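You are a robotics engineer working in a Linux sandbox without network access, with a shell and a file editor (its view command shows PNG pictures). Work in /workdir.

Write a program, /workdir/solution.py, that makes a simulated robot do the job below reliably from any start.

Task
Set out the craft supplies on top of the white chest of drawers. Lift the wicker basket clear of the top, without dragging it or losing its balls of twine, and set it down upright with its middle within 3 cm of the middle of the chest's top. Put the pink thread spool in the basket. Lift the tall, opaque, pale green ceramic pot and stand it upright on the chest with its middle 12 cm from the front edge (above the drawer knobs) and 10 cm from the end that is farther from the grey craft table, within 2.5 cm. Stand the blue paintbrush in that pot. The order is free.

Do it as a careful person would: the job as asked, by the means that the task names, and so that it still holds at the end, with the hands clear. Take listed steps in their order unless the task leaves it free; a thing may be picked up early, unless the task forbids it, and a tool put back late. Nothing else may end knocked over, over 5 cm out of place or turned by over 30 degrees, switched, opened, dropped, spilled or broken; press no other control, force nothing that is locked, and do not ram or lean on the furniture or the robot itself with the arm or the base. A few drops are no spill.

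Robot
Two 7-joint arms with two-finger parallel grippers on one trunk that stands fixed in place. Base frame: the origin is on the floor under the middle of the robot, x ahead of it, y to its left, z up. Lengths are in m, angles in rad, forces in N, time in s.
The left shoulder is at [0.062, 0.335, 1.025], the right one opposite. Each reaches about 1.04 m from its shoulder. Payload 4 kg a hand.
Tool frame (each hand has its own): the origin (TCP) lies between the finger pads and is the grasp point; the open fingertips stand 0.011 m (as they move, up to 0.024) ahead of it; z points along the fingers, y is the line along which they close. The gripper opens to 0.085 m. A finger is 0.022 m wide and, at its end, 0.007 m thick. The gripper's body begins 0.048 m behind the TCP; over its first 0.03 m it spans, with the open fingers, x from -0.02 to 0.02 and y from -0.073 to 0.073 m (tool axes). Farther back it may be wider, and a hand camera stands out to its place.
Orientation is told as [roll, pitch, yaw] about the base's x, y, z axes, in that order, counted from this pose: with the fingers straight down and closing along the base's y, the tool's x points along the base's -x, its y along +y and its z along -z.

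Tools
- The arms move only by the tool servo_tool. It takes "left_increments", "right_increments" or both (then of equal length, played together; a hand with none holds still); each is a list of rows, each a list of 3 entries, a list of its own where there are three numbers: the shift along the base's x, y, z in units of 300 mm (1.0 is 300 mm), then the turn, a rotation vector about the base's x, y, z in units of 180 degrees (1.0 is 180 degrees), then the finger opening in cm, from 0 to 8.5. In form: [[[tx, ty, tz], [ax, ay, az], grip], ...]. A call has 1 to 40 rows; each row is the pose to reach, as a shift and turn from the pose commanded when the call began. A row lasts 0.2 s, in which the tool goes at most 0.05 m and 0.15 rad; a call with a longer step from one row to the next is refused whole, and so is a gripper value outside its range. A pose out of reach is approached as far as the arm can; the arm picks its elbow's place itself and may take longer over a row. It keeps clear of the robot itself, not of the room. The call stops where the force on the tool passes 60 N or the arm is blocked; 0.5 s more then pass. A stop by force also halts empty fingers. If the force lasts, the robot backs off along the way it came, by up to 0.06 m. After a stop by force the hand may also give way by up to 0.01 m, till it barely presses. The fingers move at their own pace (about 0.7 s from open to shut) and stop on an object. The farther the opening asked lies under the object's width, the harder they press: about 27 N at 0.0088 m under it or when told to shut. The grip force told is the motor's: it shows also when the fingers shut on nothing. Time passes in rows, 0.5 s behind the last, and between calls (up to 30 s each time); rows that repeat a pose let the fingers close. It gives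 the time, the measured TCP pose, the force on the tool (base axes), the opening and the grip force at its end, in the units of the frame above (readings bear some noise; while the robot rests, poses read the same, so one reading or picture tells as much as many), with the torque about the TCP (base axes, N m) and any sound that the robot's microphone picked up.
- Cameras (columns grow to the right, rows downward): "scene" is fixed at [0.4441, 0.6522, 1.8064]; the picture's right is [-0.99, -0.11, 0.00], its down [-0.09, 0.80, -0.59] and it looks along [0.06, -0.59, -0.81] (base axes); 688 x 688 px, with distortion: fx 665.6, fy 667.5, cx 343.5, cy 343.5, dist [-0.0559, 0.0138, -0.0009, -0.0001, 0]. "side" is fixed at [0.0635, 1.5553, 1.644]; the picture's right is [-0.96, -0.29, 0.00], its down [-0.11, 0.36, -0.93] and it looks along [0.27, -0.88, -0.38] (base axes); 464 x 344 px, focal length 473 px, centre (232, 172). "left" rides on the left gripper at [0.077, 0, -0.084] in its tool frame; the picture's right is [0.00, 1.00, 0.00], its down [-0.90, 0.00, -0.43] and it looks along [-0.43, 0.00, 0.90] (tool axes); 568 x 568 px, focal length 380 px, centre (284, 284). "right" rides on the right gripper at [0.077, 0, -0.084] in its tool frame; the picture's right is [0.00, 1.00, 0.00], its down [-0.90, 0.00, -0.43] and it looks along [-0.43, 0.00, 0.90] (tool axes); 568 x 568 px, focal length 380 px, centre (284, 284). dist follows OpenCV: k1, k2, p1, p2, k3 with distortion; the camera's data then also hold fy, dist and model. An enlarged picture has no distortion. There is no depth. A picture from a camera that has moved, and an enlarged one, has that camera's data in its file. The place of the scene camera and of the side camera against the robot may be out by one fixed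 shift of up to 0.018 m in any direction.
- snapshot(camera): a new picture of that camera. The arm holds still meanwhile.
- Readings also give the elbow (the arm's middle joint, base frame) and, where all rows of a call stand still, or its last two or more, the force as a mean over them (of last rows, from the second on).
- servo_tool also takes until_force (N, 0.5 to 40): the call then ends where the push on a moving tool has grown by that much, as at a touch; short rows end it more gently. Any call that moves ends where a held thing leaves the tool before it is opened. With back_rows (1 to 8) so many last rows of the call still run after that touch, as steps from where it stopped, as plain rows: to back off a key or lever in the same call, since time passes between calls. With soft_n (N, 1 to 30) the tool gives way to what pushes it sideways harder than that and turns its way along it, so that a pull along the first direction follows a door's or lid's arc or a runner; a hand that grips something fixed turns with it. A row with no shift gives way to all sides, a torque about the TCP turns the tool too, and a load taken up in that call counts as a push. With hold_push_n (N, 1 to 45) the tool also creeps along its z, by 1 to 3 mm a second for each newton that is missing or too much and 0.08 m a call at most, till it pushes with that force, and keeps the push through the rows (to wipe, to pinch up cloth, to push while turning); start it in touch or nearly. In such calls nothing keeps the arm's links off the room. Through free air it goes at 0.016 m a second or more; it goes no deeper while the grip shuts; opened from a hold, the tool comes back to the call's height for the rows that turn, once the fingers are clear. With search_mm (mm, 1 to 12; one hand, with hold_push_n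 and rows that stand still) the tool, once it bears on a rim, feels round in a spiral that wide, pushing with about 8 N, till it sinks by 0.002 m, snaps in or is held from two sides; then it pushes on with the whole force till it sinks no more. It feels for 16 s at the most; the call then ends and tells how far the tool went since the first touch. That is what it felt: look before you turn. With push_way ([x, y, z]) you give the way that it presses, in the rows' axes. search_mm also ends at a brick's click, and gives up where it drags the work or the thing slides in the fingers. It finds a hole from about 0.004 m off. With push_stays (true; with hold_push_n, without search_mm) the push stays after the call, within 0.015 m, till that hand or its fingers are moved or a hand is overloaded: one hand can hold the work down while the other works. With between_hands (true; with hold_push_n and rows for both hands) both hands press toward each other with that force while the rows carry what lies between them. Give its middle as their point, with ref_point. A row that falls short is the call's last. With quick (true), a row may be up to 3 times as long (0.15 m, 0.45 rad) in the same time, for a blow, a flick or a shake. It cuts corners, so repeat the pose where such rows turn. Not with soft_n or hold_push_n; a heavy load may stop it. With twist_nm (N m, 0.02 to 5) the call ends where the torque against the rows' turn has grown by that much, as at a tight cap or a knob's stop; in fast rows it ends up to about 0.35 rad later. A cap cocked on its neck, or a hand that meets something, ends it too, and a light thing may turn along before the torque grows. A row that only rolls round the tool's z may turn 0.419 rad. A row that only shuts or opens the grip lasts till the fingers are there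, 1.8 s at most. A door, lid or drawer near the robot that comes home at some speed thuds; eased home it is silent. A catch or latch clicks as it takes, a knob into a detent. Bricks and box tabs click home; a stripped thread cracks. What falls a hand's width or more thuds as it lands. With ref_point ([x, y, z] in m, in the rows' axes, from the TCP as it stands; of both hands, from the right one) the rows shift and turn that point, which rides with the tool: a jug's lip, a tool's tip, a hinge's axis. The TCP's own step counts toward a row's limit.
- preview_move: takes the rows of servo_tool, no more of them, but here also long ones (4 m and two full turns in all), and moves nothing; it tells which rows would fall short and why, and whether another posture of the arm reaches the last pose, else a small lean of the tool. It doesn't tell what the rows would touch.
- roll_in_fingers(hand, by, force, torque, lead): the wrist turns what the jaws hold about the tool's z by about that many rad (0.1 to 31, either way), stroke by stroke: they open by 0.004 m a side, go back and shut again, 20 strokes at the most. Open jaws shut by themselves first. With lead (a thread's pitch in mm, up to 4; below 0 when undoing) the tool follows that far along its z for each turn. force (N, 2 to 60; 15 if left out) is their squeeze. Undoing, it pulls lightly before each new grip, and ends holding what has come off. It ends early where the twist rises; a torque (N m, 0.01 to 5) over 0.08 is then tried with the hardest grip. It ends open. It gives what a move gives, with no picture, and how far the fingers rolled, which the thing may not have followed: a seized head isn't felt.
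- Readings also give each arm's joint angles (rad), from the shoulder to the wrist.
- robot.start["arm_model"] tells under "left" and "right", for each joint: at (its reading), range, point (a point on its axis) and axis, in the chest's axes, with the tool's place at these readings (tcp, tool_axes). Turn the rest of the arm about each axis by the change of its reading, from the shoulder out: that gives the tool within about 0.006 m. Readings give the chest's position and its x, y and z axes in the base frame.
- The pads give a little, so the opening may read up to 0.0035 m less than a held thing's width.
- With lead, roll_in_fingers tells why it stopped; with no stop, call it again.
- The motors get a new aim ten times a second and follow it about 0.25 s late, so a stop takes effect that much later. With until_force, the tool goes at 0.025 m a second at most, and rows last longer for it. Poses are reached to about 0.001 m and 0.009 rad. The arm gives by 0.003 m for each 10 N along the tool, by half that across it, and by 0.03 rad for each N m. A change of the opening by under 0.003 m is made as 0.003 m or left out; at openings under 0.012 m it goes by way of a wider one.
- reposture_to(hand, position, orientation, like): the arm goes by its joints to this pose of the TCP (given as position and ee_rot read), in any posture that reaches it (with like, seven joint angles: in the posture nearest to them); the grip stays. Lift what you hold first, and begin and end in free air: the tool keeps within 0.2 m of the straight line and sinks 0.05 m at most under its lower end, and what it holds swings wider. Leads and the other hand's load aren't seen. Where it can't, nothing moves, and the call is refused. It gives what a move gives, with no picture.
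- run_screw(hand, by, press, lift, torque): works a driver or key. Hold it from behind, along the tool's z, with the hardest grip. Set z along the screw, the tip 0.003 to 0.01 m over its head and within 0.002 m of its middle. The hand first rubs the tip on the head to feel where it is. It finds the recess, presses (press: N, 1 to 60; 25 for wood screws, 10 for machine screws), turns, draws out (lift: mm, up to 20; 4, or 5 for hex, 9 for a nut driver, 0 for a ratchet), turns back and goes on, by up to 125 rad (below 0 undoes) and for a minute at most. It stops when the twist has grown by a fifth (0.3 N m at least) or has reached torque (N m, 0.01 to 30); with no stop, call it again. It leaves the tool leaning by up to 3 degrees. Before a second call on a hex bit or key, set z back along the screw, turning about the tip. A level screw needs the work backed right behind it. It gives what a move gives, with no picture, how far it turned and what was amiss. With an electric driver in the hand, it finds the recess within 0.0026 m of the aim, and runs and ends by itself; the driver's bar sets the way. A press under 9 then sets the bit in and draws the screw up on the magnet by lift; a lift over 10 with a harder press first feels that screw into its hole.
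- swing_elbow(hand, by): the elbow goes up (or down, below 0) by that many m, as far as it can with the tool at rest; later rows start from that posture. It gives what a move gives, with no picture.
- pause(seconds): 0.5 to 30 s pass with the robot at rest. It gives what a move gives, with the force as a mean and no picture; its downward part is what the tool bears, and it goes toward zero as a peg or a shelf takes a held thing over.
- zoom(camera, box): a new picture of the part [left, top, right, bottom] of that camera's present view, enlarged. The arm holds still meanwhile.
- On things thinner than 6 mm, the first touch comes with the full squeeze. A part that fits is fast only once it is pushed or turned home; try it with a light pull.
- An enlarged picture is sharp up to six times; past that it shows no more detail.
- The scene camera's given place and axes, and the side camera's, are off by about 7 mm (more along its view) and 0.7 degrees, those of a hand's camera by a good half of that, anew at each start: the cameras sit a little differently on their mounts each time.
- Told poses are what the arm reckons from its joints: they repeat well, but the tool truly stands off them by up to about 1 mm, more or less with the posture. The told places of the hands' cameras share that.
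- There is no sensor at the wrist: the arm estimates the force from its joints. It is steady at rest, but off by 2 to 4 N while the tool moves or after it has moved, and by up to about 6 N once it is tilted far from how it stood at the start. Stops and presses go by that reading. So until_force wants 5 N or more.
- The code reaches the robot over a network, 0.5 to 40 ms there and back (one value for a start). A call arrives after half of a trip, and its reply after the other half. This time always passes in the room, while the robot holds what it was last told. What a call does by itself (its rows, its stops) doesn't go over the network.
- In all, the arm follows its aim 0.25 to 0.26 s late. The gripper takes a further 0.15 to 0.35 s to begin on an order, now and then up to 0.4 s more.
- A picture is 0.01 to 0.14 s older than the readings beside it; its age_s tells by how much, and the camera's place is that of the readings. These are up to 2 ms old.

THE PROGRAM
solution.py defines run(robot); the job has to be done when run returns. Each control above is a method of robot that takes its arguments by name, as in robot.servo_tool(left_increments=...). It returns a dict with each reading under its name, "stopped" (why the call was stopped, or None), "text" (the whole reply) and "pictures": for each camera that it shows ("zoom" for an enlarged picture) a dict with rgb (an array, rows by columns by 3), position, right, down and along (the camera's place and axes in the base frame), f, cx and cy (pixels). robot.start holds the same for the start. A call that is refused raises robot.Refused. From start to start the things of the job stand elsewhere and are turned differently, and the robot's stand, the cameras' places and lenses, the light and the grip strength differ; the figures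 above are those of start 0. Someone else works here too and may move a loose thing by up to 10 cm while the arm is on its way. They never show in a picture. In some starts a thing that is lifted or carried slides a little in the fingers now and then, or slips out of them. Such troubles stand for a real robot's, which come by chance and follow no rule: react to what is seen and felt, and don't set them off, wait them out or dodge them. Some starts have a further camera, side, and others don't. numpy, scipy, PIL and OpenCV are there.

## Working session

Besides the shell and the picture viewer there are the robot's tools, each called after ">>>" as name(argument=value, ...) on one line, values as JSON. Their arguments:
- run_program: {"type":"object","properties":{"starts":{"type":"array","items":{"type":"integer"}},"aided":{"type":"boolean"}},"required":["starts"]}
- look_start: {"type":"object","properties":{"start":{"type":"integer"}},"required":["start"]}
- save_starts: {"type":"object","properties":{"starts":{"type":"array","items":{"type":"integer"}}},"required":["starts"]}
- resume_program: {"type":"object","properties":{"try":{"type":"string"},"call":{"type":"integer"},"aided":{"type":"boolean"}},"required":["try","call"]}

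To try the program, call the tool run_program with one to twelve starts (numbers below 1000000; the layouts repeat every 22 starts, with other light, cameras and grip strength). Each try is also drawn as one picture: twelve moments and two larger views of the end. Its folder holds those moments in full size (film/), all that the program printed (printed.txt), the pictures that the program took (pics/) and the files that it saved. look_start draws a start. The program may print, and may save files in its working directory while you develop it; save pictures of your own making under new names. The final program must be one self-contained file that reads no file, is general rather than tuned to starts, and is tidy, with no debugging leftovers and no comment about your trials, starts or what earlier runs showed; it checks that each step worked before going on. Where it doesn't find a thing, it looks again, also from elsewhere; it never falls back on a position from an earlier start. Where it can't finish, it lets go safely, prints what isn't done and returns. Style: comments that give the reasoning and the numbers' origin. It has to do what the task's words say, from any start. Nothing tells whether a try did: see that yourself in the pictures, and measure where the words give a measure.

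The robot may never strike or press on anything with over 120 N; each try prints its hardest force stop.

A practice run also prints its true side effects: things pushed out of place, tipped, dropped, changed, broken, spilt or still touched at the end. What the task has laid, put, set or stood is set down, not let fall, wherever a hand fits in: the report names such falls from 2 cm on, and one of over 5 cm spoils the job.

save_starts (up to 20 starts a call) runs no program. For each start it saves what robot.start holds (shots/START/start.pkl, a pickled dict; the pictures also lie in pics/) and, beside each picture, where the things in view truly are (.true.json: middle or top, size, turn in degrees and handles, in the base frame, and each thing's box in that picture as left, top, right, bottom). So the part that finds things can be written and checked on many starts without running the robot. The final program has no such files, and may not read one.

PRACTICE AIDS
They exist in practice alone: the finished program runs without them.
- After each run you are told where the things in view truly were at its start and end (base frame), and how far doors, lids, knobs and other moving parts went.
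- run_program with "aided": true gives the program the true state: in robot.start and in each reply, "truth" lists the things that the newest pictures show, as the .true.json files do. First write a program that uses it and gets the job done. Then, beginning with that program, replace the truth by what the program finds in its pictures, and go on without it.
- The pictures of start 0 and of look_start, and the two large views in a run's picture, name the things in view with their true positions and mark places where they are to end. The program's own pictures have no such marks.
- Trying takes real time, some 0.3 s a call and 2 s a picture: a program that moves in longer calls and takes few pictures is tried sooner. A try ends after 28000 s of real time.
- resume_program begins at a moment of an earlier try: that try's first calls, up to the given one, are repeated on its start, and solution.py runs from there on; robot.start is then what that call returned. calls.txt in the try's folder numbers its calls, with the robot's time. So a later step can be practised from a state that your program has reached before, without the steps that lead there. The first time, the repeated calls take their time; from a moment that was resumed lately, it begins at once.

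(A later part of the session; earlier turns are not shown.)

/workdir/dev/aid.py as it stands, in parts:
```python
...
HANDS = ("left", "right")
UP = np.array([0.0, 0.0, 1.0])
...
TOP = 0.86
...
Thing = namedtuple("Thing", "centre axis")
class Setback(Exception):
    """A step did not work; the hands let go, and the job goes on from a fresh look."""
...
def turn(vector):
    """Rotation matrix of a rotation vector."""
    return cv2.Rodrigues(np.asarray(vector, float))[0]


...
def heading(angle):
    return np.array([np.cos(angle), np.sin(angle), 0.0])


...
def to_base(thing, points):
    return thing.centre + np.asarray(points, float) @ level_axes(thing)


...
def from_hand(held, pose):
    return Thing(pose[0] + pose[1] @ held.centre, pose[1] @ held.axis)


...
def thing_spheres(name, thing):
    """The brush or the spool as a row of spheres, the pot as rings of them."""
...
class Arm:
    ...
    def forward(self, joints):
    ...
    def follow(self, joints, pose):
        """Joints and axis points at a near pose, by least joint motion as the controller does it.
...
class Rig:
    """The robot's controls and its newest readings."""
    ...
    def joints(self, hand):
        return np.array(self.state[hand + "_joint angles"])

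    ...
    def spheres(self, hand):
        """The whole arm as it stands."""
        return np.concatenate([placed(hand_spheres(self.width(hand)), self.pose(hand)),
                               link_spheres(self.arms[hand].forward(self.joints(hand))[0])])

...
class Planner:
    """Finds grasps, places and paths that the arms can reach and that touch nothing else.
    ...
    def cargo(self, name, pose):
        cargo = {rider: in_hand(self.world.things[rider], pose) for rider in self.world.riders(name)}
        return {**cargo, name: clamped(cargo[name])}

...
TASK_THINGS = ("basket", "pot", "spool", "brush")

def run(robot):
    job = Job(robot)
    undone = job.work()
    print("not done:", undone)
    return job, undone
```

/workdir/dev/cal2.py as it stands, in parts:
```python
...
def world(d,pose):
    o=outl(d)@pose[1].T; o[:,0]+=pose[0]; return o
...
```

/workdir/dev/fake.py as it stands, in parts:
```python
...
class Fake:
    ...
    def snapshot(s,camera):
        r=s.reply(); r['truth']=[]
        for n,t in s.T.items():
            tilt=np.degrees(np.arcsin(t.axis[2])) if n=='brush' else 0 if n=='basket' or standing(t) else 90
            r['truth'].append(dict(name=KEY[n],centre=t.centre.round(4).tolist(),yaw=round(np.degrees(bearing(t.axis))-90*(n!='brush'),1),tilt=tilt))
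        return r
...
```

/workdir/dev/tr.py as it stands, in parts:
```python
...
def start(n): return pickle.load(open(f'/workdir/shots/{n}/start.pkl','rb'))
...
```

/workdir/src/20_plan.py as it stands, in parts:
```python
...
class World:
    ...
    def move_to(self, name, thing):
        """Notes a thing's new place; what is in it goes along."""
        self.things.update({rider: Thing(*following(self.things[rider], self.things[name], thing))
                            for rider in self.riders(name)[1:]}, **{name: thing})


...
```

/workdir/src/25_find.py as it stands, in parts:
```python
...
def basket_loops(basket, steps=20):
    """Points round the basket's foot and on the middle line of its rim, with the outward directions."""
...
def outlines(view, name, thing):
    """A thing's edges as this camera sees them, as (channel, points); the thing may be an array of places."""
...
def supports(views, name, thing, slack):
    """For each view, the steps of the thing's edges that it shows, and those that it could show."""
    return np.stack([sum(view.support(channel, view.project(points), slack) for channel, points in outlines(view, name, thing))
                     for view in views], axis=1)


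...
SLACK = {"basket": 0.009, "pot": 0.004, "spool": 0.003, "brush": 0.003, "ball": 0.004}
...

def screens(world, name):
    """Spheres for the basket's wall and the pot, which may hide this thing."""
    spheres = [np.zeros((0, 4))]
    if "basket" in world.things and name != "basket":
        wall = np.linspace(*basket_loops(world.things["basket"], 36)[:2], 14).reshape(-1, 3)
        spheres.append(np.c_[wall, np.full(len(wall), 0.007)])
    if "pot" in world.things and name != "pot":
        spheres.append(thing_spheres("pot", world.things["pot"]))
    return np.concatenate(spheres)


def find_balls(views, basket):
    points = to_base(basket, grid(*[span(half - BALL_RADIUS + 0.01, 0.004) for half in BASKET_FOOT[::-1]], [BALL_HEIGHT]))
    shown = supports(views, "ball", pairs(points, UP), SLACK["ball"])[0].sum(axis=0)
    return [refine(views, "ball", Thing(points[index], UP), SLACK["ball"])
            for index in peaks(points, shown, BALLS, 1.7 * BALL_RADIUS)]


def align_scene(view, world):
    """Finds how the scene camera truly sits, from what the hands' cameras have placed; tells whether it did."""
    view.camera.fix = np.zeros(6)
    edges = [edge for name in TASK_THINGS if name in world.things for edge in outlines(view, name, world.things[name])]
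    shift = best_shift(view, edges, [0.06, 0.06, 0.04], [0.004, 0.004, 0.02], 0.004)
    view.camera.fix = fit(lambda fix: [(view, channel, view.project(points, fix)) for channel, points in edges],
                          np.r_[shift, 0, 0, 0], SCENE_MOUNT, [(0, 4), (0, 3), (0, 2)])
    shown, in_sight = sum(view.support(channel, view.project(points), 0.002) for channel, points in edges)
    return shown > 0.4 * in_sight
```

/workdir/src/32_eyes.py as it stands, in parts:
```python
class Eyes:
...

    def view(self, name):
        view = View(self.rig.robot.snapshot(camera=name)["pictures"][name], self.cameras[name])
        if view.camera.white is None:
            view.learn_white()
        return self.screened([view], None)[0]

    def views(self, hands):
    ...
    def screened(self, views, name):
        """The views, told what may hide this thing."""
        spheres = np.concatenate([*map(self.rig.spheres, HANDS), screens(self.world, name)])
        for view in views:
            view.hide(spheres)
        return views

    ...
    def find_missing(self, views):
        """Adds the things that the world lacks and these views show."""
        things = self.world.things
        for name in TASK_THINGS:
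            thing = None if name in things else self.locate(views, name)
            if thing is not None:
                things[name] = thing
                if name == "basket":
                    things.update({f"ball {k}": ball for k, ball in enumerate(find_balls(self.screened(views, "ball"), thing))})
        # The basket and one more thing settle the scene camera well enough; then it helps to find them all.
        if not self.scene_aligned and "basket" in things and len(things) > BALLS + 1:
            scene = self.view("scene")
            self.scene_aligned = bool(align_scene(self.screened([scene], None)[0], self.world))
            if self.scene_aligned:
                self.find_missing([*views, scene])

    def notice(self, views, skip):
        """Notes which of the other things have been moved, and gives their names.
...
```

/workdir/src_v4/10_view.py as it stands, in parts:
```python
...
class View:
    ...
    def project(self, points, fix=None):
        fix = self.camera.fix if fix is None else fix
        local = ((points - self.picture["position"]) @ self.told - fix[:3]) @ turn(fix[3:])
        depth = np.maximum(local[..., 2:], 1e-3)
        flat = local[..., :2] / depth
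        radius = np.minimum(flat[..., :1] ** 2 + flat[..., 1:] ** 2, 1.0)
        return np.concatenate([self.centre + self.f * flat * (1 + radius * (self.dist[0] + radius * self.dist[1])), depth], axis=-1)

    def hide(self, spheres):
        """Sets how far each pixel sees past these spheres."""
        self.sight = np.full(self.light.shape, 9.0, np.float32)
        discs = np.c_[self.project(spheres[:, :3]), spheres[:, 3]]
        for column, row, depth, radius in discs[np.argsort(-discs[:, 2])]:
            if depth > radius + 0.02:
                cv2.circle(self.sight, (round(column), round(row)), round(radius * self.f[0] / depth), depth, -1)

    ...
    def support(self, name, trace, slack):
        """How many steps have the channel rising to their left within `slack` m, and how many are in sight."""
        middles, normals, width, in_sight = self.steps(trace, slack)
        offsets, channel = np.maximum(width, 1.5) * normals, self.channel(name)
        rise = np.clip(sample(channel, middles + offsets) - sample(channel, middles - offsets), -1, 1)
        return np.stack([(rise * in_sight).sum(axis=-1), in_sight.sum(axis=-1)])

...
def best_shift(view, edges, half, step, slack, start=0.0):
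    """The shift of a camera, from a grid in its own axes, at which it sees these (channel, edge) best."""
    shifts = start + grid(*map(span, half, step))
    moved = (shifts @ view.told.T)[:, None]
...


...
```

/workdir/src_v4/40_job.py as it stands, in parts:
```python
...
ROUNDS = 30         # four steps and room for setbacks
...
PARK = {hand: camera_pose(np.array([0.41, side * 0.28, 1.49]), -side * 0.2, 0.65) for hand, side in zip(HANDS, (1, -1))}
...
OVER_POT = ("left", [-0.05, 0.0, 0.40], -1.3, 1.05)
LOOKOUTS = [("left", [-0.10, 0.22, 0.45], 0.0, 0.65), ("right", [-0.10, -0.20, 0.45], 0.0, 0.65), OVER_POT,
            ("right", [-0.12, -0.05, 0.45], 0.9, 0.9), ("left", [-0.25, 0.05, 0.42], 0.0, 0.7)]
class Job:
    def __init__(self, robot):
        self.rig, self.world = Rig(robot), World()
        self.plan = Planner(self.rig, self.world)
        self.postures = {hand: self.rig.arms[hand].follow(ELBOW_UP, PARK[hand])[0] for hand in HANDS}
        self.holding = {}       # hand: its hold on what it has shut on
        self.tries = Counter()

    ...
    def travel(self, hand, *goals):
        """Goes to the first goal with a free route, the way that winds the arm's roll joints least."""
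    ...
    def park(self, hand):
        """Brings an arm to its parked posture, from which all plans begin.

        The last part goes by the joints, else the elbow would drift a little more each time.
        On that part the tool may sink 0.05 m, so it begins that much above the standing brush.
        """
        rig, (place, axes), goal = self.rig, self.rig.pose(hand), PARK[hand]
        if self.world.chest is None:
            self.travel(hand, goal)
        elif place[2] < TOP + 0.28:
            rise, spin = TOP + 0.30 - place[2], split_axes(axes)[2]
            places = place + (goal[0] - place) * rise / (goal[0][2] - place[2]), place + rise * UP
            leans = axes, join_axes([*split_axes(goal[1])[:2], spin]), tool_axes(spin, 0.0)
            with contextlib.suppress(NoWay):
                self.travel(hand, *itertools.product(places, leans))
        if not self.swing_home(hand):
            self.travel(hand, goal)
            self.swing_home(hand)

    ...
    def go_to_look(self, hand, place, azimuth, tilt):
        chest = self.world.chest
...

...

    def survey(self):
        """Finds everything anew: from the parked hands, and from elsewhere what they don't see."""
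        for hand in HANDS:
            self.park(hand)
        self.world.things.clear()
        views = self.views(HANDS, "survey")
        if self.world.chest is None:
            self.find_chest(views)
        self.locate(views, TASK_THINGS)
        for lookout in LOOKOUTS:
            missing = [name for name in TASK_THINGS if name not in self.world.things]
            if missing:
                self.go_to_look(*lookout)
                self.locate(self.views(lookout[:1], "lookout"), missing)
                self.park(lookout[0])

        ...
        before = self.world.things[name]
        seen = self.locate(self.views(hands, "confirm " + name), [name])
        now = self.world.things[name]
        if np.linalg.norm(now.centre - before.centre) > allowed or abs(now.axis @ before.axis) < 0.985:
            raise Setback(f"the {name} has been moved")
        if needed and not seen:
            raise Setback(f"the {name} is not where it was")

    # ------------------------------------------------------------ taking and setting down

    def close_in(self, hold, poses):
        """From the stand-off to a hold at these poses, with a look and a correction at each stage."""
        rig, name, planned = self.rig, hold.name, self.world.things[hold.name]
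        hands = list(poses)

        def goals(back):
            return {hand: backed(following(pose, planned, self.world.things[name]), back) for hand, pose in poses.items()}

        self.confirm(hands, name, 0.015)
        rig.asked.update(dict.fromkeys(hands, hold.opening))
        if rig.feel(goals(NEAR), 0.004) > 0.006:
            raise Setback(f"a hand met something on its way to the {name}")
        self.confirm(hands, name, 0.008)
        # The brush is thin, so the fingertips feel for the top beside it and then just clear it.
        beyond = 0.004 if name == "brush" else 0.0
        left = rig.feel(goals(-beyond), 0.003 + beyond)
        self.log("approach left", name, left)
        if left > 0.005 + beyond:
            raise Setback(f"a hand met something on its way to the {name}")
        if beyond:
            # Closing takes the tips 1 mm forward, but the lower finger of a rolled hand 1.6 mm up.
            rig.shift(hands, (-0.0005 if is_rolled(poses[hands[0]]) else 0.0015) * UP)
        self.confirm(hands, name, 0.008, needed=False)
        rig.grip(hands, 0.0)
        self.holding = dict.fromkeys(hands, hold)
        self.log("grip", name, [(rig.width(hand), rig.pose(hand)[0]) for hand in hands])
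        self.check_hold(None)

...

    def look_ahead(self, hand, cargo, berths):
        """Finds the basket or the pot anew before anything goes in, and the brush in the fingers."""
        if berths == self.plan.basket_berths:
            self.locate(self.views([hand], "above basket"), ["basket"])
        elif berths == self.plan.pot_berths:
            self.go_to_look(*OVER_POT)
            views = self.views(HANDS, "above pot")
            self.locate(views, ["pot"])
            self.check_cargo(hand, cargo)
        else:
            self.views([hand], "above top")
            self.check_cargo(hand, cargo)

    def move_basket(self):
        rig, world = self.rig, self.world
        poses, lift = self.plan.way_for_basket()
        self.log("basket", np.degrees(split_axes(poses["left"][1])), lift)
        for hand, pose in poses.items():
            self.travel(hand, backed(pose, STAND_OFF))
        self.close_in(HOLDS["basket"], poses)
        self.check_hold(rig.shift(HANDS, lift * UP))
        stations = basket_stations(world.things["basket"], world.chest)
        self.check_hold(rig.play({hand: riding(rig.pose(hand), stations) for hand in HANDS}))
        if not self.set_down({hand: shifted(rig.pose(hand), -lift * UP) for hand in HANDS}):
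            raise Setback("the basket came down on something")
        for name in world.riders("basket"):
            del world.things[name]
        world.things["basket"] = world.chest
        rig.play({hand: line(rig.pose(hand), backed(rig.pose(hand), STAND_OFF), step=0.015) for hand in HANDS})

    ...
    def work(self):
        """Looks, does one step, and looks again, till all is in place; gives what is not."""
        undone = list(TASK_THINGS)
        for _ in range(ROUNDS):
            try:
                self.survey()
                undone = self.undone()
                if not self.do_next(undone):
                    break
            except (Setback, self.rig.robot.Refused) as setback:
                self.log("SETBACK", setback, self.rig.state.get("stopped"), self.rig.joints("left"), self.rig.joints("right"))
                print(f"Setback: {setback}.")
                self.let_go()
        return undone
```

```bash
cd /workdir; python - <<'E'
def sub(f,a,b):
    s=open(f).read(); assert s.count(a)==1,(f,a,s.count(a)); open(f,'w').write(s.replace(a,b))
def between(f,a,b,new):
    s=open(f).read(); i=s.index(a); j=s.index(b,i) if b else len(s); open(f,'w').write(s[:i]+new+s[j:])
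F='src/25_find.py'
between(F,'def align_scene',None,'''def align_scene(view, world):
    """Finds how the scene camera truly sits, from what the hands' cameras have placed; tells whether it did."""
    edges = [edge for name in TASK_THINGS if name in world.things for edge in outlines(view, name, world.things[name])]
    shift = best_shift(view, edges, [0.06, 0.06, 0.04], [0.004, 0.004, 0.02], 0.004)
    fix = fit(lambda trial: [(view, channel, view.project(points, trial)) for channel, points in edges],
              np.r_[shift, 0, 0, 0], SCENE_MOUNT, [(0, 4), (0, 3), (0, 2)])
    shown, in_sight = sum(view.support(channel, view.project(points, fix), 0.002) for channel, points in edges)
    if shown <= 0.4 * in_sight:
        return False
    view.camera.fix = fix
    return True
''')
between(F,'def screens','def find_balls','''def screens(world, name):
    """Sets of spheres for the basket's wall and the pot, which may hide this thing."""
    if "basket" in world.things and name != "basket":
        wall = np.linspace(*basket_loops(world.things["basket"], 36)[:2], 14).reshape(-1, 3)
        yield np.c_[wall, np.full(len(wall), 0.007)]
    if "pot" in world.things and name != "pot":
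        yield thing_spheres("pot", world.things["pot"])


''')
E='src/32_eyes.py'
sub(E,'''        return self.screened([view], None)[0]
''','''        view.hide(self.arms())
        return view
''')
sub(E,'''    def view(self, name):
''','''    def arms(self):
        return np.concatenate([self.rig.spheres(hand) for hand in HANDS])

    def view(self, name):
''')
sub(E,'[*map(self.rig.spheres, HANDS), screens(self.world, name)]','[self.arms(), *screens(self.world, name)]')
sub(E,'bool(align_scene(self.screened([scene], None)[0], self.world))','align_scene(scene, self.world)')
J='src/40_job.py'
sub(J,'''        self.plan = Planner(self.rig, self.world)
''','''        self.plan, self.eyes = Planner(self.rig, self.world), Eyes(self.rig, self.world)
''')
between(J,'    def survey(self):','    # ------------------------------------------------------------ taking','''    def find_chest(self):
        """Looks for the chest from the parked hands, and if need be also with them turned and raised."""
        views = self.eyes.views(HANDS)
        self.eyes.find_chest(views)
        for swing in ([0.0, 0.0, 0.35], [0.0, 0.0, -0.35], [0.0, -0.25, 0.0]):
            if self.world.chest is None:
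                for hand, (place, axes) in PARK.items():
                    self.travel(hand, (place, turn(swing) @ axes))
                views += self.eyes.views(HANDS)
                self.eyes.find_chest(views)

    def survey(self):
        """Finds everything anew: from the parked hands, and from elsewhere what they don't see."""
        for hand in HANDS:
            self.park(hand)
        self.world.things.clear()
        self.eyes.find_missing(self.eyes.views(HANDS))
        for hand, *lookout in LOOKOUTS:
            if not self.world.things.keys() >= set(TASK_THINGS):
                with contextlib.suppress(NoWay):
                    self.go_to_look(hand, *lookout)
                    self.eyes.find_missing(self.eyes.views([hand]))
                self.park(hand)

    def confirm(self, hands, name, allowed, last=False):
        """Looks at a thing from close by; a setback if it has moved by more than is allowed, or another has.

        At the last look the fingers are round it and may hide it, and they should shut without delay.
        """
        views, before = self.eyes.views(hands), self.world.things[name]
        now = self.eyes.locate(views, name)
        if now is None and not last:
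            raise Setback(f"the {name} is not where it was")
        if now is not None:
            self.world.move_to(name, now)
            if np.linalg.norm(now.centre - before.centre) > allowed or abs(now.axis @ before.axis) < 0.985:
                raise Setback(f"the {name} has been moved")
        moved = [] if last else self.eyes.notice(views, [name])
        if moved:
            raise Setback(f"the {moved[0]} has been moved")

''')
sub(J,'self.confirm(hands, name, 0.008, needed=False)','self.confirm(hands, name, 0.008, last=True)')
between(J,'    def look_ahead','    def move_basket','''    def look_ahead(self, hand, cargo, berths):
        """Looks whether anything has been moved; before the brush goes into the pot, also how it is held."""
        pose, into_pot = self.rig.pose(hand), berths == self.plan.pot_berths
        self.world.things.update({rider: from_hand(held, pose) for rider, held in cargo.items()})
        if into_pot:
            self.go_to_look(*OVER_POT)
        views = self.eyes.views(HANDS if into_pot else [hand])
        self.eyes.notice(views, cargo)
        if into_pot:
            cargo["brush"] = self.eyes.held_brush(views, pose, cargo["brush"])

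''')
sub(J,'''        undone = list(TASK_THINGS)
        for _ in range(ROUNDS):
            try:
                self.survey()
''','''        undone = list(TASK_THINGS)
        for _ in range(ROUNDS):
            try:
                if self.world.chest is None:
                    self.find_chest()
                if self.world.chest is None:
                    break
                self.survey()
''')
sub(J,'''        views = self.eyes.views(HANDS)
        self.eyes.find_chest(views)
        for swing in ([0.0, 0.0, 0.35], [0.0, 0.0, -0.35], [0.0, -0.25, 0.0]):
''','''        views = []
        for swing in ([0.0, 0.0, 0.0], [0.0, 0.0, 0.35], [0.0, 0.0, -0.35], [0.0, -0.25, 0.0]):
''')
sub(J,'''        if self.world.chest is None:
            self.travel(hand, goal)
        elif place[2] < TOP + 0.28:
''','''        if place[2] < TOP + 0.28:
''')
open('src/50_run.py','w').write('''

def run(robot):
    undone = Job(robot).work()
    if undone:
        print("Not done: the " + ", the ".join(undone) + ".")
''')
E
cat > src/practice.py <<'E'


# ---- practice only
def _log(*a):
    np.set_printoptions(precision=4, suppress=True, linewidth=200)
    with open("log.txt", "a") as f:
        print(*a, file=f)
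Job.log = lambda self, *a: _log(f"[{self.rig.state.get('time')}]", *a)
import pickle, time, traceback
_REC = []
_view, _locate, _held, _chest, _balls = Eyes.view, Eyes.locate, Eyes.held_brush, Eyes.find_chest, Eyes.find_missing
def _view2(self, name):
    v = _view(self, name)
    v.index = len(_REC)
    _REC.append(dict(hand=name, state={k: x for k, x in self.rig.state.items() if k not in ("pictures", "truth", "text", "arm_model")}, found=[],
                     things={k: tuple(t) for k, t in self.world.things.items()}))
    return v
def _save(self):
    pickle.dump(({k: v for k, v in self.rig.robot.start.items() if k != "pictures"}, _REC, self.world.chest and tuple(self.world.chest),
                 {k: (c.white, c.fix) for k, c in self.cameras.items()}), open("record2.pkl", "wb"))
def _note(self, views, name, t, t0, label=""):
    ev = None
    if t is not None:
        sh, si = supports(views, name, t, SLACK[name] / 2)
        ev = " ".join(f"{a:.0f}/{b:.0f}" for a, b in zip(sh, si))
        _REC[views[0].index]["found"].append((name, tuple(t), [v.index for v in views]))
    _log(f"   see#{views[0].index}", label + name, None if t is None else f"{t.centre.round(4)} {t.axis.round(2)}", ev, f"{time.process_time() - t0:.1f}s")
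    _save(self)
def _locate2(self, views, name):
    t0 = time.process_time(); t = _locate(self, views, name); _note(self, views, name, t, t0); return t
def _held2(self, views, pose, held):
    t0 = time.process_time(); h = _held(self, views, pose, held); _note(self, views, "brush", from_hand(h, pose), t0, "held ")
    _log("   held", held.centre, held.axis, "->", h.centre, h.axis, "foot shift", ((h.centre - h.axis * .1125) - (held.centre - held.axis * .1125)) * 1e3)
    return h
def _chest2(self, views):
    _chest(self, views); _log("chest", self.world.chest, [c.fix for c in self.cameras.values()])
Eyes.view, Eyes.locate, Eyes.held_brush, Eyes.find_chest = _view2, _locate2, _held2, _chest2
_play = Rig.play
def _logged(self, paths, **options):
    want = {}
    for hand, path in paths.items():
        q, big = self.joints(hand), 0
        for pose in path:
            r = self.arms[hand].follow(q, pose)
            if r is None: break
            big, q = max(big, np.abs(r[0] - q).max()), r[0]
        else: want[hand] = q, big, r[1][3]
    stopped = _play(self, paths, **options)
    for hand, (q, big, elbow) in want.items():
        miss = np.linalg.norm(self.arms[hand].forward(self.joints(hand))[0][3] - elbow)
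        if not stopped and miss > 0.015:
            _log("ELBOW", hand, round(miss, 3), "step", round(big, 2), q.round(2), self.joints(hand))
    return stopped
Rig.play = _logged
E
cat > src/aided.py <<'E'


# ---- practice only: the truth in place of the pictures
NAMES = {"wicker basket": "basket", "thread spool": "spool", "brush pot": "pot", "art brush": "brush"}
def true_thing(t):
    c, yaw, name = np.array(t["centre"]), np.radians(t["yaw"]), NAMES[t["name"]]
    if name == "basket":
        return Thing(np.r_[c[:2], TOP], heading(yaw + np.pi / 2))
    if name == "brush":
        lean = np.radians(t["tilt"]) if c[2] > 0.93 else 0
        return Thing(c, np.cos(lean) * heading(yaw) + np.sin(lean) * UP)
    return Thing(c, UP if t["tilt"] < 45 else heading(yaw + np.pi / 2))
Job.true_thing = lambda self, t: true_thing(t)
class Eyes(Eyes):
    def __init__(self, rig, world): self.rig, self.world, self.scene_aligned = rig, world, True
    def view(self, name): return self.rig.robot.snapshot(camera=name)["truth"]
    def screened(self, views, name): return views
    def find_chest(self, views):
        T = {t["name"]: t for t in self.rig.robot.start["truth"]}
        self.world.chest = Thing(np.array(T["chest of drawers top"]["top"]), heading(0))
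    def locate(self, views, name):
        return {NAMES.get(t["name"]): true_thing(t) for V in views for t in V if t["name"] in NAMES}.get(name)
    def held_brush(self, views, pose, held): return held
def find_balls(views, basket):
    return [Thing(to_base(basket, [*d, 0.043]), UP) for d in [(-.04, -.06), (.045, -.11), (.04, .02), (-.04, .1)]]
E
cat > dev/aided.sh <<'E'
#!/bin/bash
cd /workdir; cat src/[0-9]*.py src/aided.py > dev/aid.py
E
cat > dev/build.sh <<'E'
#!/bin/bash
cd /workdir; cat src/[0-9]*.py src/practice.py > solution.py; cat src/[0-9]*.py src/aided.py > dev/aid.py
E
dev/build.sh; python -m pyflakes solution.py 2>&1 | head; python dev/fake.py "range(4)" "[0]"
```

```text
python3.13: No module named pyflakes
0 0 None undone=[] t=161 cpu=3 sw=26 spl>ba 011 011 pol>go 02 02 brr>po 015 015 ba 
1 0 None undone=[] t=199 cpu=8 sw=39 spl>ba 004 004 brr>sp 02 02 pol>go 02 02 brr>po 013 013 ba 
2 0 None undone=[] t=167 cpu=3 sw=30 spl>ba 011 011 pol>go 02 02 brr>po 015 015 ba 
3 0 None undone=[] t=154 cpu=5 sw=15 spl>ba 008 008 pol>go 02 02 brr>po 015 015 ba 
```

>>> run_program(starts=[40,41,42,43])

```text
start 40: the program ran to its end; ended at 305 s after 145 calls; force stops 0; side effects: none; picture: runs/015_start40/film.png
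truly, at the start (base frame, m): wicker basket middle [0.79, 0.175, 0.925], turned -90.0 degrees; chest of drawers top top [0.71, 0.0, 0.86], turned -90.0 degrees; thread spool middle [0.544, 0.098, 0.881], turned 2.0 degrees; brush pot middle [0.599, 0.252, 0.915], turned -112.0 degrees; art brush middle [0.574, -0.211, 0.865], turned 0.0 degrees
truly, at the end (base frame, m): wicker basket middle [0.708, 0.005, 0.925], turned -91.0 degrees; chest of drawers top top [0.71, 0.0, 0.86], turned -90.0 degrees; thread spool middle [0.763, 0.113, 0.889], turned 56.0 degrees; brush pot middle [0.606, -0.297, 0.915], turned -157.0 degrees; art brush middle [0.626, -0.309, 0.963], turned -27.0 degrees
truly, parts that move: top chest drawer slides from 0 (shut) to 343 (open) mm: 0 at the start, 0 to 0 on the way, 0 at the end; second chest drawer slides from 0 (shut) to 343 (open) mm: 0 at the start, 0 to 0 on the way, 0 at the end; wide daylight lamp switch turns from -14 (shut) to 14 (open) degrees: 14 at the start, 14 to 14 on the way, 14 at the end
Setback: the brush has been moved.
Setback: the right hand has no hold on the brush.
Setback: no free way for the right hand.

start 41: the program ran to its end; ended at 247 s after 123 calls; force stops 0; side effects: none; picture: runs/015_start41/film.png
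truly, at the start (base frame, m): wicker basket middle [0.79, 0.236, 0.925], turned -90.0 degrees; chest of drawers top top [0.71, 0.0, 0.86], turned -90.0 degrees; thread spool middle [0.499, -0.023, 0.881], turned 156.0 degrees; brush pot middle [0.594, 0.307, 0.915], turned 43.0 degrees; art brush middle [0.565, -0.146, 0.865], turned -6.0 degrees
truly, at the end (base frame, m): wicker basket middle [0.71, 0.0, 0.925], turned -90.0 degrees; chest of drawers top top [0.71, 0.0, 0.86], turned -90.0 degrees; thread spool middle [0.761, 0.118, 0.889], turned -161.0 degrees; brush pot middle [0.606, -0.299, 0.915], turned -10.0 degrees; art brush middle [0.625, -0.313, 0.963], turned -30.0 degrees
truly, parts that move: top chest drawer slides from 0 (shut) to 343 (open) mm: 0 at the start, 0 to 0 on the way, 0 at the end; second chest drawer slides from 0 (shut) to 343 (open) mm: 0 at the start, 0 to 0 on the way, 0 at the end; wide daylight lamp switch turns from -14 (shut) to 14 (open) degrees: 14 at the start, 14 to 14 on the way, 14 at the end
Setback: the pot has been moved.

start 42: the program ran to its end; ended at 301 s after 145 calls; force stops 1, the hardest at 60 N; side effects: none; picture: runs/015_start42/film.png
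truly, at the start (base frame, m): wicker basket middle [0.84, 0.157, 0.925], turned -90.0 degrees; chest of drawers top top [0.76, 0.0, 0.86], turned -90.0 degrees; thread spool middle [0.601, 0.066, 0.881], turned -165.0 degrees; brush pot middle [0.636, 0.243, 0.915], turned 81.0 degrees; art brush middle [0.573, -0.183, 0.865], turned -96.0 degrees
truly, at the end (base frame, m): wicker basket middle [0.759, 0.001, 0.925], turned -90.0 degrees; chest of drawers top top [0.76, 0.0, 0.86], turned -90.0 degrees; thread spool middle [0.735, 0.017, 0.889], turned 164.0 degrees; brush pot middle [0.653, -0.299, 0.915], turned 35.0 degrees; art brush middle [0.664, -0.32, 0.963], turned -59.0 degrees
truly, parts that move: top chest drawer slides from 0 (shut) to 343 (open) mm: 0 at the start, 0 to 0 on the way, 0 at the end; second chest drawer slides from 0 (shut) to 343 (open) mm: 0 at the start, 0 to 0 on the way, 0 at the end; wide daylight lamp switch turns from -14 (shut) to 14 (open) degrees: 14 at the start, 14 to 14 on the way, 14 at the end
Setback: the brush has been moved.
Setback: the right hand has no hold on the brush.

start 43: the program ran to its end; ended at 430 s after 212 calls; force stops 0; side effects: none; picture: runs/015_start43/film.png
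truly, at the start (base frame, m): wicker basket middle [0.74, 0.169, 0.925], turned -90.0 degrees; chest of drawers top top [0.66, 0.0, 0.86], turned -90.0 degrees; thread spool middle [0.553, 0.345, 0.881], turned 95.0 degrees; brush pot middle [0.498, 0.269, 0.915], turned 1.0 degrees; art brush middle [0.621, -0.169, 0.865], turned -173.0 degrees
truly, at the end (base frame, m): wicker basket middle [0.661, -0.005, 0.925], turned -90.0 degrees; chest of drawers top top [0.66, 0.0, 0.86], turned -90.0 degrees; thread spool middle [0.715, 0.103, 0.889], turned -145.0 degrees; brush pot middle [0.554, -0.3, 0.915], turned -166.0 degrees; art brush middle [0.543, -0.321, 0.964], turned -131.0 degrees
truly, parts that move: wide daylight lamp switch turns from -14 (shut) to 14 (open) degrees: 14 at the start, 14 to 14 on the way, 14 at the end; top chest drawer slides from 0 (shut) to 343 (open) mm: 0 at the start, 0 to 0 on the way, 0 at the end; second chest drawer slides from 0 (shut) to 343 (open) mm: 0 at the start, 0 to 0 on the way, 0 at the end
Setback: the left hand has no hold on the pot.
Setback: the brush could not be put in its place.
Setback: the brush could not be put in its place.
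```

```bash
cd /workdir; ls runs/015_start42; for n in 42 40; do echo == $n; grep -v "see#" runs/015_start$n/log.txt | cut -c1-260; done; grep -n -i "force\|stop" runs/015_start42/calls.txt | grep -v until_force | head
```

```text
calls.txt
film
film.png
log.txt
pics
printed.txt
record2.pkl
solution.py
== 42
chest Thing(centre=array([0.7601, 0.0013, 0.86  ]), axis=array([ 1.    , -0.0043,  0.    ])) [array([ 0.0015, -0.0005,  0.0083, -0.0055,  0.0034, -0.0011]), array([-0.005 ,  0.0012,  0.0041,  0.0031,  0.0072, -0.003 ]), array([0., 0., 0., 0., 0., 0.])]
[18.1] grasp spool left [ -6.2117 -23.1822 -15.    ] 0.055 basket_berths
[37.8] approach left spool 0.00024875775601361467
[39.9] grip spool [(0.0271, array([0.5974, 0.0667, 0.8999]))]
[41.0] berth spool [0.052  0.1747 0.0479] [-16.8902 -16.7363 -45.2622] [-25.0301 -24.802  -45.2622] 16 0.0028126317181585573
[44.9] berth spool [0.052  0.1747 0.0479] [-16.8902 -16.7363 -45.2622] [-25.0301 -24.802  -45.2622] 3 0.0028126317181585573
[54.9] set down early by 1.267746850147286e-05 [([-1.7, 0.8, 3.0], 0.0271)]
[65.0] grasp pot left [  0. -40.   0.] 0.085 goal_berths
[82.9] approach left pot 0.0010341607369724866
[85.7] grip pot [(0.0727, array([0.6364, 0.2421, 0.9509]))]
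[87.0] berth pot [-0.1049 -0.3001  0.0909] [-28.2392 -28.2392 -45.    ] [-28.2392 -28.2392 -45.    ] 21 0.02
[91.8] berth pot [-0.1049 -0.3001  0.0909] [-28.2392 -28.2392 -45.    ] [-28.2392 -28.2392 -45.    ] 3 0.02
[97.9] set down early by 0.0005201827996479981 [([-1.7, 1.4, 0.0], 0.0727)]
[107.4] grasp brush right [ 14.9048  -1.6874 -96.459 ] 0.024 pot_berths
[127.5] approach left brush 0.004901552152019907
[128.2] SETBACK the brush has been moved None [ 0.063 -0.23   0.003  1.159 -0.084  1.566  0.115] [ 0.112  0.621  0.042  1.56  -0.342  0.937 -1.569]
[143.1] NOWAY no way to move the brush
[143.1] grasp brush right [ 14.9095  -1.6453 -96.2974] 0.024 spare_berths
[168.0] approach left brush 0.004866466199232415
[170.5] grip brush [(0.0, array([ 0.5704, -0.2079,  0.8909]))]
[170.5] SETBACK the right hand has no hold on the brush stopped in row 1 (right hand): the force on the tool passed its limit at 60 N (the readings are from after the stop); the commanded pose is now the measured one [ 0.063 -0.23   0.003  1.159 -0.084  1.566 
[184.5] grasp brush right [ 14.7885  -2.51   -99.6327] 0.024 pot_berths
[209.2] approach left brush 0.004583422841429801
[212.3] grip brush [(0.0092, array([ 0.5492, -0.2942,  0.8867]))]
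[213.7] berth brush [-0.1039 -0.3045  0.1469] [-52.3869 -29.4625 -60.5391] [-52.3869 -29.4625 -60.5391] 27 0.018032526779052035
   held [-0.0201  0.      0.0278] [ 0.9664 -0.     -0.2571] -> [-0.0178  0.0004  0.0264] [ 0.9519 -0.008  -0.3062] foot shift [3.9022 1.2595 4.0907]
[224.1] berth brush [-0.1026 -0.3055  0.1449] [-50.4659 -26.8696 -61.9828] [-50.4659 -26.8696 -61.9828] 3 0.015447854731295892
[235.0] set down early by -0.0026495446095875005 [([1.5, -1.2, 1.2], 0.0092)]
[251.2] basket [ -6.6003 -40.0528   2.338 ] 0.045
[275.2] approach left basket 0.00069241866849497
[279.8] grip basket [(0.0079, array([0.8427, 0.3321, 0.9777])), (0.0079, array([ 0.8393, -0.0175,  0.9776]))]
[287.1] set down early by 0.0033381876373970425 [([-2.0, 1.0, 0.5], 0.0079), ([0.1, -4.7, 1.2], 0.0079)]
== 40
chest Thing(centre=array([0.7115, 0.0006, 0.86  ]), axis=array([ 1.    , -0.0018,  0.    ])) [array([ 0.0015, -0.0011,  0.0108,  0.0011, -0.0058, -0.0053]), array([-0.0003,  0.0028, -0.0034,  0.0064,  0.002 ,  0.0071]), array([0., 0., 0., 0., 0., 0.])]
[17.8] grasp spool left [  0. -34.   0.] 0.055 basket_berths
[38.3] approach left spool 0.00034099658080492503
[40.4] grip spool [(0.0276, array([0.539 , 0.0957, 0.8985]))]
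[41.5] berth spool [0.1412 0.2908 0.0465] [ 24.1317 -24.1622  44.9638] [ 32.2294 -32.2702  44.9638] 24 0.006997007749734971
[47.0] berth spool [0.1412 0.2908 0.0465] [ 24.1317 -24.1622  44.9638] [ 32.2294 -32.2702  44.9638] 3 0.006997007749734971
[57.1] set down early by 0.02020958139048328 [([-1.9, 2.3, 1.8], 0.0272)]
[68.6] grasp brush right [ 0.3127 14.9967 -1.1944] 0.024 spare_berths
[83.1] SETBACK the brush has been moved None [ 0.087 -0.229  0.019  1.159 -0.079  1.567  0.106] [ 0.185  0.92  -0.005  0.787 -0.044  1.686 -0.192]
[94.6] grasp brush right [ 0.     -0.     -8.9814] 0.024 spare_berths
[116.0] approach left brush 0.00496765469006497
[119.4] grip brush [(0.0092, array([ 0.6693, -0.2801,  0.8848]))]
[120.8] berth brush [-0.1187 -0.1033  0.0248] [ -0.4227   0.1137 149.8969] [ -0.4227   0.1137 149.8969] 28 0.02
[126.5] SETBACK the right hand has no hold on the brush stopped in row 24 (right hand): the held thing left the tool; the commanded pose is now the measured one [ 0.087 -0.229  0.019  1.157 -0.079  1.567  0.105] [ 0.115  0.81  -0.532  1.169  0.403  1.264  1.69
[140.2] grasp pot left [  0. -40.   0.] 0.085 goal_berths
[158.0] approach left pot 0.0004369693979076805
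[159.7] grip pot [(0.0736, array([0.6   , 0.2496, 0.9501]))]
[161.1] berth pot [-0.1047 -0.3003  0.0901] [-28.441 -28.441 -45.   ] [-28.441 -28.441 -45.   ] 21 0.02
[165.9] berth pot [-0.1047 -0.3003  0.0901] [-28.441 -28.441 -45.   ] [-28.441 -28.441 -45.   ] 3 0.02
[172.0] set down early by 0.0008382060613011961 [([-1.2, 1.8, -1.4], 0.0736)]
[181.6] grasp brush right [-13.0382  -7.4166 119.6327] 0.024 pot_berths
[203.3] approach left brush 0.0047840264813926075
[206.4] grip brush [(0.0092, array([ 0.5998, -0.1247,  0.8873]))]
[207.7] berth brush [-0.0972 -0.303   0.1482] [ 17.384  -58.126   12.2227] [ 17.384  -58.126   12.2227] 36 0.018193770429908492
   held [-0.0212  0.      0.0287] [ 0.9664  0.     -0.2571] -> [-0.0198 -0.0013  0.0279] [ 0.9591 -0.002  -0.283 ] foot shift [ 2.2766 -1.0392  2.1214]
[220.1] berth brush [-0.1008 -0.3086  0.1466] [ -6.6084 -59.3176 -12.7139] [ -6.6084 -59.3176 -12.7139] 21 0.015823150952890663
[235.2] set down early by -0.003884335682548966 [([3.7, 1.4, -0.5], 0.0092)]
[243.6] SETBACK no free way for the right hand None [ 0.061 -0.227  0.002  1.155 -0.086  1.569  0.113] [-0.291  0.117 -0.585  2.363  2.274  0.503 -2.606]
[256.7] basket [ -6.962  -30.0604   1.8628] 0.045
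[279.8] approach left basket 0.000509639986341054
[284.1] grip basket [(0.008, array([0.792 , 0.3482, 0.9779])), (0.008, array([0.7895, 0.0006, 0.9781]))]
[292.3] set down early by 0.016407041380615456 [([-0.1, 2.6, -3.0], 0.008), ([1.1, -1.0, -1.4], 0.008)]
```

```bash
cd /workdir; cut -c1-230 runs/015_start43/log.txt | grep -v "see#.* basket\|see#.* spool"
```

```text
chest Thing(centre=array([ 0.6601, -0.0008,  0.86  ]), axis=array([ 1.    , -0.0011,  0.    ])) [array([ 0.001 ,  0.0001,  0.003 ,  0.0035, -0.0011,  0.0038]), array([-0.0008,  0.0033, -0.0001,  0.0057,  0.0144, -0.0009]), array([
   see#2 pot [0.5    0.2688 0.915 ] [0. 0. 1.] 20/36 0/0 0.1s
   see#2 brush [ 0.6218 -0.1694  0.865 ] [-0.99 -0.13  0.  ] 31/46 31/46 0.5s
[18.6] grasp spool left [-13.523   -3.6235 -75.    ] 0.055 basket_berths
   see#5 pot [0.4981 0.2689 0.915 ] [0. 0. 1.] 13/17 0/0 0.1s
   see#5 brush [ 0.6209 -0.1695  0.865 ] [-0.99 -0.13  0.  ] 0/0 30/46 0.6s
   see#7 pot [0.4977 0.2682 0.915 ] [0. 0. 1.] 7/10 0/0 0.1s
   see#7 brush [ 0.621  -0.1695  0.865 ] [-0.99 -0.13  0.  ] 0/0 31/46 0.7s
[35.2] approach left spool 0.0007960790168786977
[37.2] grip spool [(0.0272, array([0.5525, 0.3462, 0.8998]))]
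[38.3] berth spool [0.1323 0.2772 0.0478] [ 10.0485 -10.0467  45.0052] [ 18.1521 -18.1488  45.0052] 31 0.01043775556231119
   see#11 pot [0.4983 0.2694 0.915 ] [0. 0. 1.] 0/0 15/36 0.1s
   see#11 brush None None 0.3s
[45.3] berth spool [0.1323 0.2772 0.0478] [ 10.0485 -10.0467  45.0052] [ 18.1521 -18.1488  45.0052] 3 0.01043775556231119
[55.1] set down early by 0.002614635656293624 [([0.1, 0.5, 0.9], 0.0272)]
   see#13 pot [0.499  0.2691 0.915 ] [0. 0. 1.] 19/36 0/0 18/36 0.1s
   see#13 brush [ 0.6213 -0.1696  0.865 ] [-0.99 -0.13  0.  ] 30/46 30/46 30/46 0.9s
[65.0] grasp pot left [  0. -30.   0.] 0.085 goal_berths
   see#16 pot [0.4988 0.2685 0.915 ] [0. 0. 1.] 28/36 16/36 0.1s
   see#16 brush [ 0.6211 -0.1694  0.865 ] [-0.99 -0.13  0.  ] 0/0 31/46 0.5s
   see#18 pot [0.4986 0.2685 0.915 ] [0. 0. 1.] 27/36 16/36 0.1s
   see#18 brush [ 0.6211 -0.1695  0.865 ] [-0.99 -0.13  0.  ] 0/0 31/46 0.9s
[81.9] approach left pot 0.00045657185604600466
   see#20 pot [0.4986 0.2687 0.915 ] [0. 0. 1.] 22/30 9/25 0.2s
[83.6] grip pot [(0.072, array([0.4988, 0.2682, 0.9498]))]
[84.9] berth pot [-0.1049 -0.3001  0.0898] [-21.4322 -21.4322 -45.    ] [-21.4322 -21.4322 -45.    ] 22 0.02
   see#22 brush [ 0.6561 -0.2058  0.865 ] [-0.48 -0.87  0.  ] 19/22 25/44 0.8s
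[89.9] berth pot [-0.1502  0.0899  0.0898] [ -15.1548   26.2489 -150.    ] [ -15.1548   26.2489 -150.    ] 29 0.02
[98.6] SETBACK the left hand has no hold on the pot stopped in row 22 (left hand): the held thing left the tool; the commanded pose is now the measured one [ 0.155  1.044 -1.072  0.794  0.424  1.641  1.499] [ 0.066 -0.227  0.007  
   see#24 pot [ 0.4884 -0.0284  0.915 ] [0. 0. 1.] 13/36 14/36 14/36 0.1s
   see#24 brush [ 0.6547 -0.2073  0.865 ] [-0.48 -0.88  0.  ] 18/36 31/46 28/45 1.0s
[113.0] NOWAY no way to move the pot
[113.0] grasp brush right [  13.1377   -7.2388 -118.8545] 0.024 spare_berths
   see#27 brush [ 0.655  -0.2035  0.865 ] [-0.48 -0.88  0.  ] 43/46 17/44 1.0s
   see#27 pot [ 0.4882 -0.0264  0.915 ] [0. 0. 1.] 0/0 16/36 0.1s
   see#29 brush [ 0.6552 -0.2038  0.865 ] [-0.48 -0.88  0.  ] 43/46 18/43 0.9s
   see#29 pot [ 0.488  -0.0259  0.915 ] [0. 0. 1.] 0/0 16/36 0.2s
[136.1] approach left brush 0.005295662429409063
   see#31 brush [ 0.6558 -0.2032  0.865 ] [-0.48 -0.88  0.  ] 39/46 13/26 0.9s
[139.5] grip brush [(0.0092, array([ 0.6421, -0.2277,  0.887 ]))]
[140.8] berth brush [-0.1138 -0.135   0.027 ] [   9.9348  -11.7403 -150.4355] [   9.9348  -11.7403 -150.4355] 9 0.02
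   see#33 pot [ 0.4876 -0.0263  0.915 ] [0. 0. 1.] 0/0 16/36 0.1s
[143.8] berth brush [-0.1138 -0.135   0.027 ] [   9.9348  -11.7403 -150.4355] [   9.9348  -11.7403 -150.4355] 3 0.02
[149.7] set down early by 0.00044974649127411427 [([1.1, -1.0, 0.2], 0.0092)]
   see#35 pot [ 0.4885 -0.0288  0.915 ] [0. 0. 1.] 14/36 15/36 14/36 0.1s
   see#35 brush [ 0.5671 -0.1237  0.865 ] [-0.87 -0.49  0.  ] 28/46 32/46 20/36 1.0s
[165.0] grasp pot left [  0. -40.   0.] 0.085 goal_berths
ELBOW left 0.017 step 0.23 [ 0.46  0.47 -0.97  1.79  1.19  1.22 -1.88] [ 0.518  0.442 -0.869  1.791  1.152  1.175 -1.861]
   see#38 pot [ 0.4885 -0.0291  0.915 ] [0. 0. 1.] 24/36 13/36 0.1s
   see#38 brush [ 0.5674 -0.1241  0.865 ] [-0.87 -0.5   0.  ] 42/46 20/36 0.9s
   see#40 pot [ 0.4883 -0.0294  0.915 ] [0. 0. 1.] 26/36 13/36 0.1s
   see#40 brush [ 0.567 -0.124  0.865] [-0.87 -0.5   0.  ] 43/46 20/36 0.9s
[184.3] approach left pot 0.0009691459895236343
   see#42 pot [ 0.4884 -0.0297  0.915 ] [0. 0. 1.] 19/31 9/31 0.2s
[186.2] grip pot [(0.074, array([ 0.4879, -0.0291,  0.9502]))]
[187.6] berth pot [-0.1054 -0.2996  0.0902] [-28.4415 -28.4415 -45.    ] [-28.4415 -28.4415 -45.    ] 15 0.02
   see#44 brush [ 0.5658 -0.1243  0.865 ] [-0.87 -0.49  0.  ] 0/0 20/36 0.5s
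[191.1] berth pot [-0.1054 -0.2996  0.0902] [-28.4415 -28.4415 -45.    ] [-28.4415 -28.4415 -45.    ] 3 0.02
[197.3] set down early by 0.002030980428687478 [([0.8, -0.2, 0.2], 0.0736)]
   see#46 pot [ 0.5561 -0.3     0.915 ] [0. 0. 1.] 0/0 18/36 15/36 0.1s
   see#46 brush [ 0.5669 -0.1235  0.865 ] [-0.87 -0.49  0.  ] 27/46 33/46 20/36 0.9s
[208.8] grasp brush right [  7.3846 -13.0563  29.4924] 0.024 pot_berths
   see#49 brush [ 0.565  -0.1226  0.865 ] [-0.87 -0.49  0.  ] 43/46 15/36 0.8s
   see#49 pot [ 0.5534 -0.2974  0.915 ] [0. 0. 1.] 0/0 9/18 0.1s
   see#51 brush [ 0.5638 -0.1227  0.865 ] [-0.87 -0.49  0.  ] 41/44 12/36 0.7s
   see#51 pot [ 0.5539 -0.2986  0.915 ] [0. 0. 1.] 0/0 5/17 0.1s
[227.1] approach left brush 0.004928009949335034
   see#53 brush [ 0.5628 -0.1232  0.865 ] [-0.87 -0.49  0.  ] 38/41 5/14 0.9s
[230.5] grip brush [(0.0092, array([ 0.5409, -0.1358,  0.8872]))]
[231.8] berth brush [-0.1111 -0.3048  0.1455] [-57.0228 -22.4072 105.8219] [-57.0228 -22.4072 105.8219] 33 0.015255317796801723
   see#55 pot [ 0.5549 -0.3019  0.915 ] [0. 0. 1.] 13/36 0/0 0/0 0.2s
   see#55 held brush [ 0.5561 -0.3305  1.109 ] [-0.03 -0.21  0.98] 15/20 32/36 13/29 0.5s
   held [ 0.0188 -0.      0.0279] [-0.9674 -0.     -0.2532] -> [ 0.0191 -0.0002  0.0296] [-0.9499 -0.011  -0.3125] foot shift [-1.7148  0.9996  8.4341]
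[243.6] berth brush [-0.1113 -0.3054  0.1475] [-52.9418 -23.5282 108.2564] [-52.9418 -23.5282 108.2564] 3 0.016616069798776997
[254.5] set down early by -0.002572144693153462 [([0.5, 0.4, -0.4], 0.0092)]
   see#58 pot [ 0.5559 -0.3002  0.915 ] [0. 0. 1.] 0/0 15/36 11/36 0.1s
   see#58 brush [ 0.5537 -0.3206  0.9654] [ 0.02 -0.51  0.86] 0/0 21/30 21/34 0.6s
[268.4] grasp brush right [ 14.9853   0.665  -87.459 ] 0.024 pot_berths
   see#61 brush [ 0.554  -0.3207  0.9654] [ 0.02 -0.51  0.86] 3/28 20/34 0.4s
   see#61 pot [ 0.5545 -0.2996  0.915 ] [0. 0. 1.] 22/36 9/36 0.2s
   see#63 brush [ 0.5537 -0.3207  0.9654] [ 0.03 -0.51  0.86] 4/28 19/34 0.3s
   see#63 pot [ 0.5534 -0.2999  0.915 ] [0. 0. 1.] 22/36 9/36 0.1s
[287.0] approach left brush 0.00041404432712725115
   see#65 brush [ 0.5542 -0.3207  0.9654] [ 0.03 -0.5   0.86] 12/28 11/27 0.4s
[289.7] grip brush [(0.0092, array([ 0.5539, -0.3305,  1.0101]))]
[291.0] berth brush [-0.1041 -0.3162  0.1613] [ -0.2525  -0.2564 -89.1198] [ -0.2525  -0.2564 -89.1198] 5 0.02
   see#67 pot [ 0.5535 -0.3001  0.915 ] [0. 0. 1.] 12/36 22/36 0/0 0.2s
   see#67 held brush [ 0.5562 -0.3402  1.1064] [ 0.   -0.12  0.99] 19/26 10/46 8/26 0.4s
   held [ 0.0022 -0.      0.0457] [ 0.2631 -0.     -0.9648] -> [0.0132 0.0006 0.0499] [ 0.1245 -0.0055 -0.9922] foot shift [26.6054  1.2321  7.307 ]
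[304.7] SETBACK the brush could not be put in its place None [ 0.054 -0.229  0.     1.155 -0.091  1.571  0.117] [ 0.157  0.464  0.295  0.911 -0.126  1.778 -1.475]
   see#70 pot [ 0.5558 -0.3006  0.915 ] [0. 0. 1.] 0/0 16/36 11/36 0.2s
   see#70 brush [ 0.5537 -0.3206  0.9654] [ 0.02 -0.51  0.86] 0/0 19/30 20/34 0.5s
[325.0] grasp brush right [ 14.9931   0.4538 -88.2662] 0.024 pot_berths
   see#73 brush [ 0.5541 -0.3213  0.9654] [ 0.02 -0.5   0.86] 2/28 20/33 0.4s
   see#73 pot [ 0.5544 -0.2996  0.915 ] [0. 0. 1.] 21/36 10/36 0.2s
   see#75 brush [ 0.5536 -0.3228  0.9654] [ 0.03 -0.5   0.87] 5/28 16/31 0.4s
   see#75 pot [ 0.5541 -0.2991  0.915 ] [0. 0. 1.] 20/34 9/36 0.2s
[343.9] approach left brush 0.0007546093858555819
   see#77 brush [ 0.5542 -0.3292  0.9654] [ 0.03 -0.48  0.88] 13/28 7/21 0.4s
[346.7] grip brush [(0.0092, array([ 0.5544, -0.3323,  1.0106]))]
[348.0] berth brush [-0.1167 -0.3073  0.1599] [ -0.8738  -5.6782 -98.0139] [ -0.8738  -5.6782 -98.0139] 7 0.02
   see#79 pot [ 0.5535 -0.3004  0.915 ] [0. 0. 1.] 10/36 22/36 0/0 0.2s
   see#79 held brush [ 0.5424 -0.3286  1.1095] [-0.14 -0.13  0.98] 17/27 13/45 2/23 0.4s
   held [0.0086 0.     0.0445] [ 0.2411 -0.     -0.9705] -> [ 0.0115 -0.0017  0.0459] [ 0.1491  0.0205 -0.9886] foot shift [13.2365 -4.0379  3.4664]
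[361.8] SETBACK the brush could not be put in its place None [ 0.052 -0.23  -0.003  1.159 -0.089  1.564  0.113] [ 0.23   0.328  0.304  1.126 -0.087  1.6   -1.665]
   see#82 pot [ 0.5561 -0.3008  0.915 ] [0. 0. 1.] 0/0 16/36 10/36 0.1s
   see#82 brush [ 0.5424 -0.316   0.967 ] [-0.32 -0.39  0.87] 0/0 19/31 20/29 0.5s
[382.4] basket [ -7.1316 -25.0578   1.5902] 0.045
   see#85 pot None None 0.2s
   see#88 pot None None 0.2s
[405.4] approach left basket 0.0007010605644526083
[410.5] grip basket [(0.008, array([0.7404, 0.3435, 0.9786])), (0.008, array([ 0.739 , -0.0057,  0.9775]))]
[418.3] set down early by 0.018295379185611794 [([2.4, 1.3, 1.3], 0.008), ([1.7, -3.3, -4.9], 0.008)]
   see#94 pot [ 0.5564 -0.3002  0.915 ] [0. 0. 1.] 0/0 16/36 11/36 0.1s
   see#94 brush [ 0.5423 -0.3173  0.967 ] [-0.32 -0.35  0.88] 0/0 19/31 20/30 0.4s
```

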